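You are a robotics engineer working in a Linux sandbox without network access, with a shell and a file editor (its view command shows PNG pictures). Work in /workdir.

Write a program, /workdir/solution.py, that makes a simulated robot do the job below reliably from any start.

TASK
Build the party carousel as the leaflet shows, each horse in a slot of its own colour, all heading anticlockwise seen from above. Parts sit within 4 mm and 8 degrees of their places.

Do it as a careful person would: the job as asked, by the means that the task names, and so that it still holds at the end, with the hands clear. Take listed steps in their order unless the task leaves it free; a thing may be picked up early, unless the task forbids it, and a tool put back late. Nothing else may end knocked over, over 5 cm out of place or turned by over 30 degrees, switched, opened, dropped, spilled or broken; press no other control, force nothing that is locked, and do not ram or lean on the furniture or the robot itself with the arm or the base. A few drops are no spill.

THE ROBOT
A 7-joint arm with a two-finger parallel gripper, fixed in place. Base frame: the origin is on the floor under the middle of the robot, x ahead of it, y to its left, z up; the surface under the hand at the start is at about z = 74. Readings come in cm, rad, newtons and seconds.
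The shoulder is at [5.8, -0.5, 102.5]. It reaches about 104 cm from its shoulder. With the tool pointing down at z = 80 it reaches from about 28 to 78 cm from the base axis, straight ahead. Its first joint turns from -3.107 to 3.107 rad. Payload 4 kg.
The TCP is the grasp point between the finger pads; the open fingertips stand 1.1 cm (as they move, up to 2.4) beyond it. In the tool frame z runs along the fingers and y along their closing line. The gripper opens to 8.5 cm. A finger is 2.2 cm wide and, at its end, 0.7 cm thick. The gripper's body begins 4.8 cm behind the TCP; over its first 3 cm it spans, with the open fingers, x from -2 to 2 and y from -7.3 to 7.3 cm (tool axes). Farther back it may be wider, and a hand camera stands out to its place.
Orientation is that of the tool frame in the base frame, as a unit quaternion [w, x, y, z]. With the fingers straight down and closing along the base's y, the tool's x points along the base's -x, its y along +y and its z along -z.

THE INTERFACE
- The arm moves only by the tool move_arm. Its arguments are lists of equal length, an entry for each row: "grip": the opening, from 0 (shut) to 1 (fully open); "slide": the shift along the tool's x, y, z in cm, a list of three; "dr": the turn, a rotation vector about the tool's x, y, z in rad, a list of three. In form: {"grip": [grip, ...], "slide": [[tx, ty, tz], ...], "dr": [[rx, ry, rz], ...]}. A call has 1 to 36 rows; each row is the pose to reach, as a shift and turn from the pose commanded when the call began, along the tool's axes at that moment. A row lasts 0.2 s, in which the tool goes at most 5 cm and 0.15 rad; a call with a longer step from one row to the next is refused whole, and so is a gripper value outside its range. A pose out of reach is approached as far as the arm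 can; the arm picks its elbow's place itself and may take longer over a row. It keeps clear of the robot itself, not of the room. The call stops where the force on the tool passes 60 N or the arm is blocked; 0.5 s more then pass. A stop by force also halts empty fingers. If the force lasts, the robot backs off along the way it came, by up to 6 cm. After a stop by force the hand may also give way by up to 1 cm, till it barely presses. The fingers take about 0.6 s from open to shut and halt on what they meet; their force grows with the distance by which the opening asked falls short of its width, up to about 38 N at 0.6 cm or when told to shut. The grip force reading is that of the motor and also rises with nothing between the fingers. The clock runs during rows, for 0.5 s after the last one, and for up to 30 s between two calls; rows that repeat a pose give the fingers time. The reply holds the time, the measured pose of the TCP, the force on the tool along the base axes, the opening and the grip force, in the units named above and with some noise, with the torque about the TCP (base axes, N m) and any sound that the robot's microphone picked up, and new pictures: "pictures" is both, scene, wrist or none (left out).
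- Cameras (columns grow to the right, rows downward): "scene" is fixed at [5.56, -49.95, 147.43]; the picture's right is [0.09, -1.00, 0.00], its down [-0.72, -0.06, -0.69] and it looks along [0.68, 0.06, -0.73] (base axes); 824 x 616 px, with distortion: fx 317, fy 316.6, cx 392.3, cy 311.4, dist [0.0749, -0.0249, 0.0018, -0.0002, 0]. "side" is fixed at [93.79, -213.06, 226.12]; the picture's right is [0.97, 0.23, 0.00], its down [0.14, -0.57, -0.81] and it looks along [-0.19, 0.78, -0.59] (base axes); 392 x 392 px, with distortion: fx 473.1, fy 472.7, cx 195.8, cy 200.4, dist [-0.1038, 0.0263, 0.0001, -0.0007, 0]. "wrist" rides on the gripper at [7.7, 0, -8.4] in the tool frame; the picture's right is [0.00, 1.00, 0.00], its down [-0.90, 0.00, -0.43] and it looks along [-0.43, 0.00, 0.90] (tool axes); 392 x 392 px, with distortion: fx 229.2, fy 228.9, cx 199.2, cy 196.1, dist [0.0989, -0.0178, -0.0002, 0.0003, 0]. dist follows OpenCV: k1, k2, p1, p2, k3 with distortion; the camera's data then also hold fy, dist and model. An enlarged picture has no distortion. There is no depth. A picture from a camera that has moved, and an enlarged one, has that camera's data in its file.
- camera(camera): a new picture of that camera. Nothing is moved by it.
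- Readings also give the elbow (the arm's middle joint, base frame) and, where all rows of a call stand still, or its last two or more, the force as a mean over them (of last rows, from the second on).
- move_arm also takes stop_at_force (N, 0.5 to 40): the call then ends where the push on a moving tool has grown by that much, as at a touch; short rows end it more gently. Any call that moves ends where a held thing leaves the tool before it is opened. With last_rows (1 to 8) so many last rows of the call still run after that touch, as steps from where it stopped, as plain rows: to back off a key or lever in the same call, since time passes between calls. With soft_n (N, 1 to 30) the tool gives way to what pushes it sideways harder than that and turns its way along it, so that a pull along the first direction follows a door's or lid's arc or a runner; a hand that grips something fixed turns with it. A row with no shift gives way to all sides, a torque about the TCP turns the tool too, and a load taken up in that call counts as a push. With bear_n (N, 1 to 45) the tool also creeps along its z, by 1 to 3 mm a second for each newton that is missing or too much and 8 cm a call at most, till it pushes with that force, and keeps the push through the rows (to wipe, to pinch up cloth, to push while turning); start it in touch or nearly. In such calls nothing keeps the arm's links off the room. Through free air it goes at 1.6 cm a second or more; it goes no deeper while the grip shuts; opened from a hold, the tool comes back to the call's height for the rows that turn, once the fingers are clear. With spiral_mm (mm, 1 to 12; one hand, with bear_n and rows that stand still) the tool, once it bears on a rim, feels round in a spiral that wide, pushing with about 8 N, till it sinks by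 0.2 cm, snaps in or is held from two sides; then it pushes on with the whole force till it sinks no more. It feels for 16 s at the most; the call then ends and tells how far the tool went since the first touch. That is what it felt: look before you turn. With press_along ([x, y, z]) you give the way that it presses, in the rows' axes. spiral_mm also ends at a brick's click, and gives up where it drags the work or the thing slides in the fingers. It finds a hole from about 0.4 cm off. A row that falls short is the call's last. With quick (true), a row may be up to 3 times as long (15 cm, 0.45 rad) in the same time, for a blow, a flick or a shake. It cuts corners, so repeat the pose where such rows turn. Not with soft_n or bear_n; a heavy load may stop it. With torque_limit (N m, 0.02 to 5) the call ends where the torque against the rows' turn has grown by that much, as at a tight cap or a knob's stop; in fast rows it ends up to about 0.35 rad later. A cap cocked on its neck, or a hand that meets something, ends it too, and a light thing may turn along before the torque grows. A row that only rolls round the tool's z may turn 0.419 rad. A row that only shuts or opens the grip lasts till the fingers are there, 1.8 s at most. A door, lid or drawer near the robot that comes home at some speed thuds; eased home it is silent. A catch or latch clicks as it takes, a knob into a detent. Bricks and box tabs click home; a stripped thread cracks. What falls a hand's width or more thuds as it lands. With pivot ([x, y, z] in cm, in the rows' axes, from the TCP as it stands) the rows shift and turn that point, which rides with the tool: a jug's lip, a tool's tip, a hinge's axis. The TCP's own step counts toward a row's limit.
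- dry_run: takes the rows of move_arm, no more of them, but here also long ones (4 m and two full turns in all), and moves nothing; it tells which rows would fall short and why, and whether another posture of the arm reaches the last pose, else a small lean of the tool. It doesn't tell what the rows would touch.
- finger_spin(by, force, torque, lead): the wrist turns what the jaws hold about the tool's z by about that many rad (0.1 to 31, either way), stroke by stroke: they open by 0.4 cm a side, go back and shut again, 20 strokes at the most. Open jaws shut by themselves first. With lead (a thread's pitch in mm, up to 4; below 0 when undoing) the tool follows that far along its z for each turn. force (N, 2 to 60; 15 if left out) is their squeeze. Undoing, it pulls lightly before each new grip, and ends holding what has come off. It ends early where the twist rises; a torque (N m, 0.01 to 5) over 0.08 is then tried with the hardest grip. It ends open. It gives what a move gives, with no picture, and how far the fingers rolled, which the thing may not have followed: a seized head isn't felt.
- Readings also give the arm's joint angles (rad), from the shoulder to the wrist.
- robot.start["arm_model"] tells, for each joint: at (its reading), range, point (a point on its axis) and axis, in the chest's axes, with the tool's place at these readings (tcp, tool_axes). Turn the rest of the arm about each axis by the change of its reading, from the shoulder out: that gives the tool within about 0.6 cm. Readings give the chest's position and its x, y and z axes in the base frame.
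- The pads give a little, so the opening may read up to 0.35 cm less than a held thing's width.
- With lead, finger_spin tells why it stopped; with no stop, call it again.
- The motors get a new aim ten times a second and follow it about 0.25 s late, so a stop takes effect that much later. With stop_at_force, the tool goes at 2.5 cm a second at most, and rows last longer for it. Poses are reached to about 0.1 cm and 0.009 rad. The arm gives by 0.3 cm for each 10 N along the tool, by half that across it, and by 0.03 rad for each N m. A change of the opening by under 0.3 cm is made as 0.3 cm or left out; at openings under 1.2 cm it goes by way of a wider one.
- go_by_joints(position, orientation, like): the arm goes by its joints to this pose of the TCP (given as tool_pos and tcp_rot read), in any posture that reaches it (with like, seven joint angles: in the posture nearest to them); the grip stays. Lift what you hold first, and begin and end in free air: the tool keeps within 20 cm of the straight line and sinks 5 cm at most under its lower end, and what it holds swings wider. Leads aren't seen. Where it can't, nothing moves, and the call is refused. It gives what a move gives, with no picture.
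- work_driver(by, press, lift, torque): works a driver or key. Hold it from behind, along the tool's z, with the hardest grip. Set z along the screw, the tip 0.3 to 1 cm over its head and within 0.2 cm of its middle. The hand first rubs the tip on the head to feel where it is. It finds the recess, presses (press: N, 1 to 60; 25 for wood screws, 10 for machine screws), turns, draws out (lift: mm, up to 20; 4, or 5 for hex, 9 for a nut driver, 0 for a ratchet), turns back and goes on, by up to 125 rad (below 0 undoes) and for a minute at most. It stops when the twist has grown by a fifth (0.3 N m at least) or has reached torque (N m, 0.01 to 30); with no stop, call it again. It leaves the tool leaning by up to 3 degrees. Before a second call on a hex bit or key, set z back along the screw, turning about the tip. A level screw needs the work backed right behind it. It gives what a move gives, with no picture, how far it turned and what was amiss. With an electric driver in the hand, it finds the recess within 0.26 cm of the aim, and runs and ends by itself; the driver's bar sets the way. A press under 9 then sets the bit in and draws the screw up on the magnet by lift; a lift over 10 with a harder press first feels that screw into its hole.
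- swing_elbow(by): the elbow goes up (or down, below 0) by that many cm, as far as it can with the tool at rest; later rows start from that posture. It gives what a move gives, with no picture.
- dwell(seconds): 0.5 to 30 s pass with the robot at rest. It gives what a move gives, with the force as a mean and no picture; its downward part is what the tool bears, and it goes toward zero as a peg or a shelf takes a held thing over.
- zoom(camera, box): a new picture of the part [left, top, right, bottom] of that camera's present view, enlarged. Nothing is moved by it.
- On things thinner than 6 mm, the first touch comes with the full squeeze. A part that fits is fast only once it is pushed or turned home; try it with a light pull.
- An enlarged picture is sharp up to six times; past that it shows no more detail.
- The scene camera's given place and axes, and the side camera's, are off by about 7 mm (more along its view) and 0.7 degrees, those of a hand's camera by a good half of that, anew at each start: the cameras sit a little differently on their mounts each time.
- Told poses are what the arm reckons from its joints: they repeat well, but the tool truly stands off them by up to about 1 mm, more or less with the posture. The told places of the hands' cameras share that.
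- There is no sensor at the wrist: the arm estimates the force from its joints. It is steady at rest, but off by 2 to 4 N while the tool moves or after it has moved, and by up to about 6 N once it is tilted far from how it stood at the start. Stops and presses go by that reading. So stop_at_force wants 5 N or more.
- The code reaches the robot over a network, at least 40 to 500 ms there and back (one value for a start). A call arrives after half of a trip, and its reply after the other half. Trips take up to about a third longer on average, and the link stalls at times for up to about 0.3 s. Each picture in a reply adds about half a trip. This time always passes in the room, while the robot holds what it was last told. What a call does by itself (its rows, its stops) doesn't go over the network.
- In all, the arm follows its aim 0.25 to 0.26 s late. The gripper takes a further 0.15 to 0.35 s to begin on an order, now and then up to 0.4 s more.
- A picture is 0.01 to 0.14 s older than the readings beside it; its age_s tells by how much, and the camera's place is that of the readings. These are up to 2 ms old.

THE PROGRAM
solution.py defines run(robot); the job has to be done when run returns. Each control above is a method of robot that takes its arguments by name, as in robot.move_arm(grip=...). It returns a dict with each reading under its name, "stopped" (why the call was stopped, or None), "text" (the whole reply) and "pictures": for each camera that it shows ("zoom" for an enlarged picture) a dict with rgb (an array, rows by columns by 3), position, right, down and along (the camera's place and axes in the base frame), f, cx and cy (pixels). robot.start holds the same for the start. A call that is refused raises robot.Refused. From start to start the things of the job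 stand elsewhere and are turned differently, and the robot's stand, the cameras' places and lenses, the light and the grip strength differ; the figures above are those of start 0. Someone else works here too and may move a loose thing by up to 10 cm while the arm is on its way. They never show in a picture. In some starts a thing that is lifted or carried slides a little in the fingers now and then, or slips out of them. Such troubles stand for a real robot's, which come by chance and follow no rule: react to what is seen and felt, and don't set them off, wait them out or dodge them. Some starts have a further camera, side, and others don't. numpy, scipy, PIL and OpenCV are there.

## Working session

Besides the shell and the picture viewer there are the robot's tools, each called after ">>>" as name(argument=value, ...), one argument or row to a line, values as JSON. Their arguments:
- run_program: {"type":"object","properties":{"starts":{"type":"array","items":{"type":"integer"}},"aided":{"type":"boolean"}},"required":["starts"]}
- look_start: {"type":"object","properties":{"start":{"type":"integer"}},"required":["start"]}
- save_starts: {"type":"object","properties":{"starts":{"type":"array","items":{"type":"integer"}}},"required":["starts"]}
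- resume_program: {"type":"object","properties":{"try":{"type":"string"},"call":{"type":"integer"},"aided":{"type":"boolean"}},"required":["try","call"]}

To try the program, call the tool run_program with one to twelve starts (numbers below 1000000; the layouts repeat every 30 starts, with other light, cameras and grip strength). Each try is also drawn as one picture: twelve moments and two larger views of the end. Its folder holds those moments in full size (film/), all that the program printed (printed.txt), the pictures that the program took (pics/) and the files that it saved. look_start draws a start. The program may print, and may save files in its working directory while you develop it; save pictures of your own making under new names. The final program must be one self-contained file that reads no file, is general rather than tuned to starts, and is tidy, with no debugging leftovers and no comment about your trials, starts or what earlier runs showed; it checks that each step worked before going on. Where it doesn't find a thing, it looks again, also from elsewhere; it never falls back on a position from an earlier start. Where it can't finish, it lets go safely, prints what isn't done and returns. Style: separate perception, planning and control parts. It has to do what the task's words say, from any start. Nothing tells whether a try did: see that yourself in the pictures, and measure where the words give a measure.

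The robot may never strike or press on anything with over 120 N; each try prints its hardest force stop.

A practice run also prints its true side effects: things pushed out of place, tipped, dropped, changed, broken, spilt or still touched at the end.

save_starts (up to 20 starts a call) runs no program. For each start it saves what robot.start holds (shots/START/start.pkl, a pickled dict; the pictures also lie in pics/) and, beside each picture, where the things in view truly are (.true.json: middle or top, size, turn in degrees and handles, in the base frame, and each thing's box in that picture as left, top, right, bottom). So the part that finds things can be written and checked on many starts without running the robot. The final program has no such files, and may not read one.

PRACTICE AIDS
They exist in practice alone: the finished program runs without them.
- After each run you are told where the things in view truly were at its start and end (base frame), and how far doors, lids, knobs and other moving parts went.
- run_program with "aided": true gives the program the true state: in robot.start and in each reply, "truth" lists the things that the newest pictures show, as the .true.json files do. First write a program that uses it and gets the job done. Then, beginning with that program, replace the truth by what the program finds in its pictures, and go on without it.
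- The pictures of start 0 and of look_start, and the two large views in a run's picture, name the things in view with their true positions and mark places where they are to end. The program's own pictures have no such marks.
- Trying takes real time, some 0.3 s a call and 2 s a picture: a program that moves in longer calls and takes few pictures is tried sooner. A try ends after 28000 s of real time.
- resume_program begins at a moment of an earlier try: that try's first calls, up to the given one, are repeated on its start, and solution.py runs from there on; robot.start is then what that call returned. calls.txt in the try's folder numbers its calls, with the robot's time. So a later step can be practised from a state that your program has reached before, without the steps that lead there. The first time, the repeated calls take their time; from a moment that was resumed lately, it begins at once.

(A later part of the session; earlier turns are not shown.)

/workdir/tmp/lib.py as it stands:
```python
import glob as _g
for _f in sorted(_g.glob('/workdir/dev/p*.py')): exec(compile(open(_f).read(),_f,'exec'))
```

>>> run_program(
  starts=[2,4,6,10,21,23,24,26],
  aided=true,
)

```text
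start 2: the program ran to its end; ended at 573 s after 355 calls; force stops 0; side effects: none; picture: runs/034_start2/film.png
truly, at the start (base frame, cm): carousel base middle [44.0, 10.0, 75.8], turned -90.0 degrees; pink horse middle [39.5, 36.7, 79.6], turned -90.0 degrees; blue horse middle [33.2, 45.7, 79.6], turned -90.0 degrees; green horse middle [33.1, 27.7, 79.6], turned -90.0 degrees; pink horse middle [39.5, 27.7, 79.6], turned -90.0 degrees; blue horse middle [39.6, 45.7, 79.6], turned -90.0 degrees; green horse middle [33.1, 36.7, 79.6], turned -90.0 degrees; striped column middle [62.0, 5.6, 81.0], turned -52.0 degrees; carousel deck middle [40.7, -14.4, 74.9], turned -89.0 degrees; favour jar middle [47.5, 48.8, 76.1], turned -21.0 degrees; favour jar middle [64.4, 33.7, 76.1], turned -76.0 degrees; favour jar middle [42.5, 57.8, 76.1], turned 110.0 degrees; favour jar middle [61.7, 46.1, 76.1], turned -168.0 degrees; upper post middle [58.4, -32.4, 77.4], turned 121.0 degrees; striped canopy middle [53.9, 30.4, 76.2], turned -91.0 degrees; carousel flag middle [73.2, -5.7, 77.0], turned 75.0 degrees
truly, at the end (base frame, cm): carousel base middle [44.0, 10.0, 75.8], turned -90.0 degrees; pink horse middle [44.0, 2.6, 80.4], turned 0.0 degrees; blue horse middle [37.6, 13.7, 80.4], turned -120.0 degrees; green horse middle [37.6, 6.3, 80.4], turned -60.0 degrees; pink horse middle [44.0, 17.4, 80.4], turned 180.0 degrees; blue horse middle [50.4, 6.3, 80.4], turned 60.0 degrees; green horse middle [50.4, 13.7, 80.4], turned 120.0 degrees; striped column middle [44.0, 10.0, 82.8], turned 0.0 degrees; carousel deck middle [44.0, 10.1, 86.8], turned -90.0 degrees; favour jar middle [39.5, 14.6, 88.4], turned -50.0 degrees; favour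 jar middle [48.6, 5.5, 88.4], turned -107.0 degrees; favour jar middle [39.6, 5.6, 88.4], turned 65.0 degrees; favour jar middle [48.6, 14.7, 88.4], turned 177.0 degrees; upper post middle [44.0, 10.1, 91.2], turned -90.0 degrees; striped canopy middle [44.0, 10.0, 94.2], turned -90.0 degrees; carousel flag middle [44.0, 10.9, 98.2], turned 89.0 degrees
The carousel is built.

start 4: the program ran to its end; ended at 794 s after 438 calls; force stops 0; side effects: none; picture: runs/034_start4/film.png
truly, at the start (base frame, cm): carousel base middle [48.8, 27.6, 75.8], turned -45.0 degrees; pink horse middle [26.2, 45.5, 79.6], turned -46.0 degrees; blue horse middle [15.4, 47.5, 79.6], turned -46.0 degrees; green horse middle [27.9, 34.5, 79.6], turned -46.0 degrees; pink horse middle [32.5, 39.0, 79.6], turned -46.0 degrees; blue horse middle [20.0, 51.9, 79.6], turned -46.0 degrees; green horse middle [21.6, 41.0, 79.6], turned -46.0 degrees; striped column middle [64.0, 36.3, 81.0], turned -160.0 degrees; carousel deck middle [62.1, 7.7, 74.9], turned -39.0 degrees; favour jar middle [33.2, 61.1, 76.1], turned 165.0 degrees; favour jar middle [26.4, 64.9, 76.1], turned -88.0 degrees; favour jar middle [11.9, 57.9, 76.1], turned -9.0 degrees; favour jar middle [27.6, 55.8, 76.1], turned 132.0 degrees; upper post middle [85.1, 27.3, 77.4], turned -56.0 degrees; striped canopy middle [41.0, 49.4, 76.2], turned -25.0 degrees; carousel flag middle [82.6, 12.2, 77.0], turned -1.0 degrees
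truly, at the end (base frame, cm): carousel base middle [48.8, 27.6, 75.8], turned -45.0 degrees; pink horse middle [54.0, 22.4, 80.4], turned 45.0 degrees; blue horse middle [41.7, 25.7, 80.4], turned -75.0 degrees; green horse middle [46.9, 20.4, 80.4], turned -15.0 degrees; pink horse middle [43.5, 32.8, 80.4], turned -135.0 degrees; blue horse middle [55.7, 29.4, 80.4], turned 105.0 degrees; green horse middle [50.7, 34.7, 80.4], turned 165.0 degrees; striped column middle [48.8, 27.6, 82.8], turned -135.0 degrees; carousel deck middle [48.8, 27.6, 86.8], turned 45.0 degrees; favour jar middle [42.4, 27.6, 88.4], turned -172.0 degrees; favour jar middle [55.2, 27.7, 88.4], turned -132.0 degrees; favour jar middle [48.8, 34.0, 88.4], turned -50.0 degrees; favour jar middle [48.9, 21.1, 88.4], turned 88.0 degrees; upper post middle [48.8, 27.6, 91.2], turned -135.0 degrees; striped canopy middle [48.8, 27.6, 94.2], turned -46.0 degrees; carousel flag middle [49.5, 26.9, 98.2], turned -46.0 degrees
Setback: the column slipped out of the fingers.
Setback: the deck slipped out of the fingers.
Setback: the jar slipped out of the fingers.
The carousel is built.

start 6: the program ran to its end; ended at 1324 s after 492 calls; force stops 0; side effects: carousel column on the floor; carousel flag on the floor; picture: runs/034_start6/film.png
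truly, at the start (base frame, cm): carousel base middle [55.0, -23.7, 75.8], turned 177.0 degrees; pink horse middle [37.3, 1.4, 79.6], turned -90.0 degrees; blue horse middle [30.9, 10.3, 79.6], turned -90.0 degrees; green horse middle [30.9, -7.7, 79.6], turned -90.0 degrees; pink horse middle [37.3, -7.6, 79.6], turned -90.0 degrees; blue horse middle [37.3, 10.4, 79.6], turned -90.0 degrees; green horse middle [30.9, 1.3, 79.6], turned -90.0 degrees; striped column middle [57.1, -60.0, 81.0], turned -155.0 degrees; carousel deck middle [40.0, -58.8, 74.9], turned 167.0 degrees; favour jar middle [46.7, 20.0, 76.1], turned 173.0 degrees; favour jar middle [33.0, 21.4, 76.1], turned -48.0 degrees; favour jar middle [45.2, 13.3, 76.1], turned 62.0 degrees; favour jar middle [58.8, 15.6, 76.1], turned -163.0 degrees; upper post middle [33.8, -41.3, 77.4], turned 176.0 degrees; striped canopy middle [54.9, -3.3, 76.2], turned -98.0 degrees; carousel flag middle [33.9, -27.8, 77.0], turned -69.0 degrees
truly, at the end (base frame, cm): carousel base middle [55.0, -23.7, 75.8], turned 177.0 degrees; pink horse middle [37.3, 1.4, 79.6], turned -90.0 degrees; blue horse middle [30.9, 10.3, 79.6], turned -90.0 degrees; green horse middle [30.9, -7.7, 79.6], turned -90.0 degrees; pink horse middle [37.3, -7.6, 79.6], turned -90.0 degrees; blue horse middle [37.3, 10.4, 79.6], turned -90.0 degrees; green horse middle [30.9, 1.3, 79.6], turned -90.0 degrees; striped column middle [-2.9, -64.4, 1.8], turned 156.0 degrees; carousel deck middle [40.0, -58.8, 74.9], turned 167.0 degrees; favour jar middle [46.7, 20.0, 76.1], turned 173.0 degrees; favour jar middle [33.0, 21.4, 76.1], turned -48.0 degrees; favour jar middle [45.2, 13.3, 76.1], turned 62.0 degrees; favour jar middle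 [58.8, 15.6, 76.1], turned -163.0 degrees; upper post middle [33.8, -41.3, 77.4], turned 176.0 degrees; striped canopy middle [54.9, -3.3, 76.2], turned -98.0 degrees; carousel flag middle [45.2, -7.2, 0.6], turned -70.0 degrees
Setback: the column slipped out of the fingers.
Giving up: no column is to be found.
Not done: column on the base, pink horse on the base, blue horse on the base, green horse on the base, pink horse on the base, blue horse on the base, green horse on the base, deck on the column, jar on the deck, jar on the deck, jar on the deck, jar on the deck, post on the column, canopy on the post, flag on the canopy.

start 10: the program ran to its end; ended at 910 s after 473 calls; force stops 0; side effects: none; picture: runs/034_start10/film.png
truly, at the start (base frame, cm): carousel base middle [48.6, 22.5, 75.8], turned -56.0 degrees; pink horse middle [26.7, 43.0, 79.6], turned -44.0 degrees; blue horse middle [15.8, 44.7, 79.6], turned -44.0 degrees; green horse middle [28.7, 32.1, 79.6], turned -44.0 degrees; pink horse middle [33.2, 36.7, 79.6], turned -44.0 degrees; blue horse middle [20.3, 49.3, 79.6], turned -44.0 degrees; green horse middle [22.3, 38.4, 79.6], turned -44.0 degrees; striped column middle [59.7, 38.0, 81.0], turned 35.0 degrees; carousel deck middle [66.4, 2.1, 74.9], turned 64.0 degrees; favour jar middle [6.1, 54.9, 76.1], turned -54.0 degrees; favour jar middle [26.9, 55.8, 76.1], turned -119.0 degrees; favour jar middle [38.5, 63.9, 76.1], turned -82.0 degrees; favour jar middle [30.7, 71.9, 76.1], turned -28.0 degrees; upper post middle [88.4, 23.4, 77.4], turned -49.0 degrees; striped canopy middle [46.5, 53.7, 76.2], turned -63.0 degrees; carousel flag middle [61.5, 47.1, 77.0], turned -43.0 degrees
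truly, at the end (base frame, cm): carousel base middle [48.6, 22.5, 75.8], turned -56.0 degrees; pink horse middle [52.8, 16.3, 80.4], turned 34.0 degrees; blue horse middle [41.3, 21.8, 80.4], turned -86.0 degrees; green horse middle [45.4, 15.8, 80.4], turned -26.0 degrees; pink horse middle [44.4, 28.5, 80.4], turned -146.0 degrees; blue horse middle [56.0, 23.0, 80.4], turned 94.0 degrees; green horse middle [51.8, 29.2, 80.4], turned 155.0 degrees; striped column middle [48.6, 22.4, 82.8], turned 124.0 degrees; carousel deck middle [48.6, 22.4, 86.8], turned 124.0 degrees; favour jar middle [55.0, 21.2, 88.4], turned -109.0 degrees; favour jar middle [42.5, 23.6, 88.4], turned -160.0 degrees; favour jar middle [47.4, 16.3, 88.4], turned 118.0 degrees; favour jar middle [50.0, 28.8, 88.4], turned -68.0 degrees; upper post middle [48.6, 22.4, 91.2], turned -146.0 degrees; striped canopy middle [48.6, 22.3, 94.2], turned -101.0 degrees; carousel flag middle [49.5, 22.2, 98.2], turned -11.0 degrees
Setback: the column slipped out of the fingers.
Setback: the jar has moved.
Setback: the jar was not where it had been.
Setback: the jar slipped out of the fingers.
Setback: the jar first had to be put where it can be taken.
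The carousel is built.

start 21: the program ran to its end; ended at 1347 s after 484 calls; force stops 0; side effects: carousel horse2 on the floor; picture: runs/034_start21/film.png
truly, at the start (base frame, cm): carousel base middle [45.3, 24.0, 75.8], turned -45.0 degrees; pink horse middle [22.7, 41.4, 79.6], turned -44.0 degrees; blue horse middle [11.7, 43.1, 79.6], turned -44.0 degrees; green horse middle [24.6, 30.5, 79.6], turned -44.0 degrees; pink horse middle [29.1, 35.0, 79.6], turned -44.0 degrees; blue horse middle [16.2, 47.7, 79.6], turned -44.0 degrees; green horse middle [18.2, 36.8, 79.6], turned -44.0 degrees; striped column middle [69.2, 31.2, 81.0], turned 89.0 degrees; carousel deck middle [62.3, 1.1, 74.9], turned -115.0 degrees; favour jar middle [18.5, 64.2, 76.1], turned -156.0 degrees; favour jar middle [32.0, 55.3, 76.1], turned 47.0 degrees; favour jar middle [23.4, 53.6, 76.1], turned -120.0 degrees; favour jar middle [6.0, 51.8, 76.1], turned 86.0 degrees; upper post middle [78.9, 27.1, 77.4], turned -126.0 degrees; striped canopy middle [37.1, 44.9, 76.2], turned -45.0 degrees; carousel flag middle [84.5, 14.8, 77.0], turned 16.0 degrees
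truly, at the end (base frame, cm): carousel base middle [45.3, 24.0, 75.8], turned -45.0 degrees; pink horse middle [50.5, 18.8, 80.4], turned 45.0 degrees; blue horse middle [30.1, 6.6, 0.3], turned -176.0 degrees; green horse middle [43.4, 16.9, 80.4], turned -15.0 degrees; pink horse middle [40.0, 29.3, 80.4], turned -135.0 degrees; blue horse middle [38.1, 22.1, 80.4], turned -75.0 degrees; green horse middle [18.2, 36.8, 79.6], turned -44.0 degrees; striped column middle [45.3, 24.0, 82.8], turned 45.0 degrees; carousel deck middle [62.3, 1.1, 74.9], turned -115.0 degrees; favour jar middle [18.5, 64.2, 76.1], turned -156.0 degrees; favour jar middle [32.0, 55.3, 76.1], turned 47.0 degrees; favour jar middle [23.4, 53.6, 76.1], turned -120.0 degrees; favour jar middle [6.0, 51.8, 76.1], turned 86.0 degrees; upper post middle [78.9, 26.6, 77.4], turned -129.0 degrees; striped canopy middle [37.1, 44.9, 76.2], turned -45.0 degrees; carousel flag middle [84.5, 14.8, 77.0], turned 16.0 degrees
Setback: the column slipped out of the fingers.
Setback: the column first had to be put where it can be taken.
Setback: the blue horse slipped out of the fingers.
Giving up: no blue horse is to be found.
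Not done: blue horse on the base, green horse on the base, deck on the column, jar on the deck, jar on the deck, jar on the deck, jar on the deck, post on the column, canopy on the post, flag on the canopy.

start 23: the program ran to its end; ended at 3420 s after 1603 calls; force stops 0; side effects: none; picture: runs/034_start23/film.png
truly, at the start (base frame, cm): carousel base middle [46.6, 18.8, 75.8], turned 49.0 degrees; pink horse middle [24.8, 38.1, 79.6], turned -41.0 degrees; blue horse middle [13.8, 39.2, 79.6], turned -41.0 degrees; green horse middle [27.4, 27.4, 79.6], turned -41.0 degrees; pink horse middle [31.6, 32.2, 79.6], turned -41.0 degrees; blue horse middle [18.0, 44.0, 79.6], turned -41.0 degrees; green horse middle [20.6, 33.3, 79.6], turned -41.0 degrees; striped column middle [63.3, 39.3, 81.0], turned 155.0 degrees; carousel deck middle [63.5, 0.6, 74.9], turned -44.0 degrees; favour jar middle [15.8, 60.1, 76.1], turned 172.0 degrees; favour jar middle [36.0, 63.2, 76.1], turned -93.0 degrees; favour jar middle [33.1, 55.8, 76.1], turned -88.0 degrees; favour jar middle [27.3, 50.4, 76.1], turned 151.0 degrees; upper post middle [84.3, 16.8, 77.4], turned 108.0 degrees; striped canopy middle [39.6, 45.2, 76.2], turned -42.0 degrees; carousel flag middle [62.6, 29.1, 77.0], turned 57.0 degrees
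truly, at the end (base frame, cm): carousel base middle [46.6, 18.8, 75.8], turned 49.0 degrees; pink horse middle [41.6, 13.0, 80.4], turned -41.0 degrees; green horse middle [39.0, 20.2, 80.4], turned -101.0 degrees; blue horse middle [49.0, 11.8, 80.4], turned 19.0 degrees; green horse middle [53.8, 17.3, 80.4], turned 79.0 degrees; carousel deck middle [46.6, 18.7, 86.8], turned -41.0 degrees; favour jar middle [46.9, 12.4, 88.4], turned 117.0 degrees; favour jar middle [53.0, 19.1, 88.4], turned -140.0 degrees; favour jar middle [40.3, 18.2, 88.4], turned -138.0 degrees; favour jar middle [46.2, 25.1, 88.4], turned 112.0 degrees; upper post middle [46.6, 18.7, 91.2], turned -41.0 degrees; striped canopy middle [46.4, 24.6, 92.3], turned -36.0 degrees; carousel flag middle [62.6, 29.1, 77.0], turned 57.0 degrees
Setback: the pink horse slipped out of the fingers.
Setback: the jar slipped out of the fingers.
Setback: the post slipped out of the fingers.
Setback: the canopy slipped out of the fingers.
Setback: no jar can be taken.
Setback: no jar can be taken.
Setback: no jar can be taken.
Setback: no jar can be taken.
Setback: no jar can be taken.
Giving up: no jar is to be found.
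Not done: jar on the deck, canopy on the post, flag on the canopy.

start 24: the program ran to its end; ended at 1407 s after 637 calls; force stops 0; side effects: none; picture: runs/034_start24/film.png
truly, at the start (base frame, cm): carousel base middle [46.9, 18.0, 75.8], turned -51.0 degrees; pink horse middle [26.8, 38.3, 79.6], turned -48.0 degrees; blue horse middle [16.0, 40.8, 79.6], turned -48.0 degrees; green horse middle [28.0, 27.4, 79.6], turned -48.0 degrees; pink horse middle [32.8, 31.6, 79.6], turned -48.0 degrees; blue horse middle [20.8, 45.1, 79.6], turned -48.0 degrees; green horse middle [22.0, 34.1, 79.6], turned -48.0 degrees; striped column middle [88.5, 22.4, 81.0], turned 160.0 degrees; carousel deck middle [65.5, 0.2, 74.9], turned -135.0 degrees; favour jar middle [29.5, 56.4, 76.1], turned 156.0 degrees; favour jar middle [21.5, 61.2, 76.1], turned 98.0 degrees; favour jar middle [27.7, 47.4, 76.1], turned 31.0 degrees; favour jar middle [5.7, 50.5, 76.1], turned 93.0 degrees; upper post middle [80.7, 20.6, 77.4], turned -59.0 degrees; striped canopy middle [41.9, 41.9, 76.2], turned -41.0 degrees; carousel flag middle [67.7, 32.1, 77.0], turned 16.0 degrees
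truly, at the end (base frame, cm): carousel base middle [46.9, 18.0, 75.8], turned -51.0 degrees; pink horse middle [42.2, 23.8, 80.4], turned -141.0 degrees; green horse middle [49.5, 24.9, 80.4], turned 159.0 degrees; carousel deck middle [46.9, 18.0, 86.8], turned -141.0 degrees; favour jar middle [40.5, 18.8, 88.4], turned 120.0 degrees; favour jar middle [53.2, 17.5, 88.4], turned 61.0 degrees; favour jar middle [46.1, 11.8, 88.4], turned -34.0 degrees; favour jar middle [47.6, 24.5, 88.4], turned 29.0 degrees; striped canopy middle [46.8, 18.1, 94.2], turned -96.0 degrees; carousel flag middle [47.4, 17.5, 98.2], turned -51.0 degrees
Setback: the column slipped out of the fingers.
Setback: the pink horse slipped out of the fingers.
Setback: the fingers did not close properly on the deck.
Setback: the jar slipped out of the fingers.
Setback: the jar slipped out of the fingers.
Setback: the post slipped out of the fingers.
Setback: the hole under the post could not be made out.
Setback: the post slipped out of the fingers.
Setback: the canopy slipped out of the fingers.
Setback: the canopy slipped out of the fingers.
The carousel is built.

start 26: the program ran to its end; ended at 1389 s after 677 calls; force stops 0; side effects: none; picture: runs/034_start26/film.png
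truly, at the start (base frame, cm): carousel base middle [43.8, 10.5, 75.8], turned -3.0 degrees; pink horse middle [39.4, 37.2, 79.6], turned -95.0 degrees; blue horse middle [33.9, 46.8, 79.6], turned -95.0 degrees; green horse middle [32.1, 28.9, 79.6], turned -95.0 degrees; pink horse middle [38.5, 28.2, 79.6], turned -95.0 degrees; blue horse middle [40.2, 46.2, 79.6], turned -95.0 degrees; green horse middle [33.0, 37.8, 79.6], turned -95.0 degrees; striped column middle [66.6, 5.7, 81.0], turned 104.0 degrees; carousel deck middle [40.5, -18.6, 74.9], turned 3.0 degrees; favour jar middle [43.0, 60.0, 76.1], turned 87.0 degrees; favour jar middle [48.4, 43.3, 76.1], turned 150.0 degrees; favour jar middle [52.7, 61.0, 76.1], turned 166.0 degrees; favour jar middle [48.3, 50.9, 76.1], turned 135.0 degrees; upper post middle [62.4, -26.4, 77.4], turned 46.0 degrees; striped canopy middle [53.1, 31.9, 76.2], turned -97.0 degrees; carousel flag middle [69.5, -7.5, 77.0], turned -105.0 degrees
truly, at the end (base frame, cm): carousel base middle [43.8, 10.5, 75.8], turned -3.0 degrees; pink horse middle [36.4, 10.9, 80.4], turned -93.0 degrees; blue horse middle [47.9, 16.6, 80.4], turned 147.0 degrees; green horse middle [40.5, 17.1, 80.4], turned -153.0 degrees; carousel deck middle [43.8, 10.5, 86.8], turned 87.0 degrees; favour jar middle [39.1, 6.3, 88.4], turned 39.0 degrees; favour jar middle [39.6, 15.2, 88.4], turned 134.0 degrees; favour jar middle [48.5, 14.9, 88.4], turned 51.0 degrees; striped canopy middle [43.9, 10.6, 94.2], turned -93.0 degrees; carousel flag middle [44.8, 10.5, 98.2], turned -3.0 degrees
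Setback: the column slipped out of the fingers.
Setback: the pink horse slipped out of the fingers.
Setback: the pink horse first had to be put where it can be taken.
Setback: the pink horse first had to be put where it can be taken.
Setback: the pink horse first had to be put where it can be taken.
Setback: the blue horse slipped out of the fingers.
Setback: the blue horse first had to be put where it can be taken.
Setback: the blue horse first had to be put where it can be taken.
Setback: the blue horse slipped out of the fingers.
Setback: the jar slipped out of the fingers.
Setback: the post slipped out of the fingers.
The carousel is built.
```

```bash
cd /workdir && cp tmp/fallback_033.py solution.py
```

```text
(no output)
```

```bash
cd /workdir && cmp solution.py tmp/fallback_033.py && echo same && wc -l solution.py dev/* && ls && ls tmp | head -80
```

```text
same
  2359 solution.py
    17 dev/p0_head.py
   163 dev/p1_geometry.py
   191 dev/p2_shapes.py
   304 dev/p3_camera.py
   336 dev/p4_finding.py
   151 dev/p4b_strays.py
   118 dev/p5_arm.py
   364 dev/p6_planner.py
   125 dev/p7_control.py
   274 dev/p8_scout.py
   335 dev/p9_job.py
  4737 total
dev
pics
runs
shots
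solution.py
start0
tmp
__pycache__
a.png
b.png
base_lib.py
build.py
chk.py
col.py
d1.py
d17.py
d2.py
d22.py
d25.py
d29.py
d3.py
d4.py
d5.py
d6.py
d7.py
d8.py
dev_022
dev_solution.py
dr.py
drops
e0.pkl
e1.pkl
e1.py
e2.py
e3.py
e9.py
ed.py
ev.py
ev2.py
ev2s.py
f1.py
f2.py
f3.py
f4.py
f5.py
fallback_016.py
fallback_027.py
fallback_033.py
final.py
fl1.py
fl2.py
flag_026_start132.pkl
flag_026_start133.pkl
flag_026_start135.pkl
flag_026_start136.pkl
flag_026_start137.pkl
flag_026_start138.pkl
flag_026_start139.pkl
flag_026_start141.pkl
flag_026_start143.pkl
flag_026_start145.pkl
flag_026_start147.pkl
flag_026_start149.pkl
g1.py
g2.py
g3.py
g4.py
g5.py
g6.py
g7.py
geo.py
harness.py
inject.py
lay.py
lean.py
lib.py
m.py
m1.py
m2.py
mc.py
mc_flag.txt
mc_jar.txt
mont.py
n.py
noway_022_start110_0.pkl
noway_022_start110_1.pkl
noway_022_start112_0.pkl
```

```bash
cd /workdir && cat tmp/n.py && cat tmp/build.py && cat tmp/dev_solution.py && cat tmp/inject.py
```

```text
"""summary of the notes of a run: only what is unusual"""
import sys,glob,re
for d in sorted(glob.glob('/workdir/runs/%s*'%sys.argv[1])):
    try: L=open(d+'/notes.txt').read().split('\n')
    except FileNotFoundError: continue
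    print('==',d.split('/')[-1],'seated',sum(' seated ' in l for l in L),'lowerings',sum(' before ' in l for l in L),[l for l in L if l.startswith('#')][-1].split(' ')[:3])
    for l in L:
        a=[float(x) for x in re.findall(r'<(\d\.\d\d) n',l)]; w=l.split(' ')
        if len(w)<4 or not l.startswith('#'): continue
        odd=w[3] in("INJECT","turning",'lead','stray','detour','adopted','STOP','gone','found','PRINT','EXC','dropped') or (w[3]=='stock' and len(l.split())>4) or (a and a[0]<0.42)
        if w[3]=='follow' and int(w[0][1:])>30: odd=True
        if w[3]=='measure':
            v=[float(x) for x in re.findall(r'\[([^\]]*)\]',l)[-1].split()]
            odd|=max(map(abs,v[:3]))>0.35 or float(w[-1])>4 or (len(a)>1 and a[1]<0.35)
        l=l.replace('the force on the tool changed by as much as was asked; the commanded','force').replace(' 0. 0. 0.]',']')
        if odd: print('  ',re.sub(r' +',' ',l)[:200])
"""joins the parts into one file, without the NOTE lines"""
import glob,re,sys
src=''.join(open(f).read() for f in sorted(glob.glob('/workdir/dev/p*.py')))
src=re.sub(r'^ *NOTE\(.*\n','',src,flags=re.M); src=re.sub(r'\n{4,}','\n\n\n',src)
compile(src,'s','exec'); open(sys.argv[1] if len(sys.argv)>1 else '/workdir/solution.py','w').write(src)
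print(len(src.split('\n')),'lines; long:',[i+1 for i,l in enumerate(src.split('\n')) if len(l)>120])
import sys; sys.path.insert(0,'/workdir/tmp')
import harness
def run(robot): harness.go(robot)
"""practice only: makes a carried part fall, to exercise the recovery"""
import harness,lib,os,time
from lib import *
rng=np.random.default_rng([os.getpid(),int(time.time()*1e3)%100000])
ARMED=[None]
def install(proxy_cls=harness.Proxy):
    def move_arm(s,**kw):
        raw=s.__getattr__('move_arm'); n=len(kw['grip'])
        if ARMED[0] is None or n<6: return raw(**kw)
        k=int(np.clip(ARMED[0]*n,2,n-4)); ARMED[0]=None
        w=s.last['opening']; m=min(k+4,n)
        kw=dict(grip=[0.0]*k+[min((w+0.7)/8.5,1)]*(m-k),slide=kw['slide'][:m],dr=kw['dr'][:m])
        raw(**kw); z=[[0,0,0]]*3
        r=dict(raw(grip=[0.0]*3,slide=z,dr=z)); r['stopped']='the held thing left the tool'
        harness.note('INJECT',None,k,n); return r
    proxy_cls.move_arm=move_arm
def dropping(chance,stop_after=None,span=(0.1,0.7)):
    """chance: kind name fragment -> probability of one drop in its step"""
    def main(robot):
        install(); tried=set(); hover=Builder.hover
        def armed(B,goal):
            step=B.open_steps()[0]
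            if step not in tried:
                tried.add(step)
                if rng.random()<max([p for n,p in chance.items() if n in B.held.kind.name],default=0): ARMED[0]=rng.uniform(*span)
            try: return hover(B,goal)
            finally: ARMED[0]=None
        Builder.hover=armed
        if stop_after: del STEPS[stop_after:]
        lib.run(robot)
    return main
```

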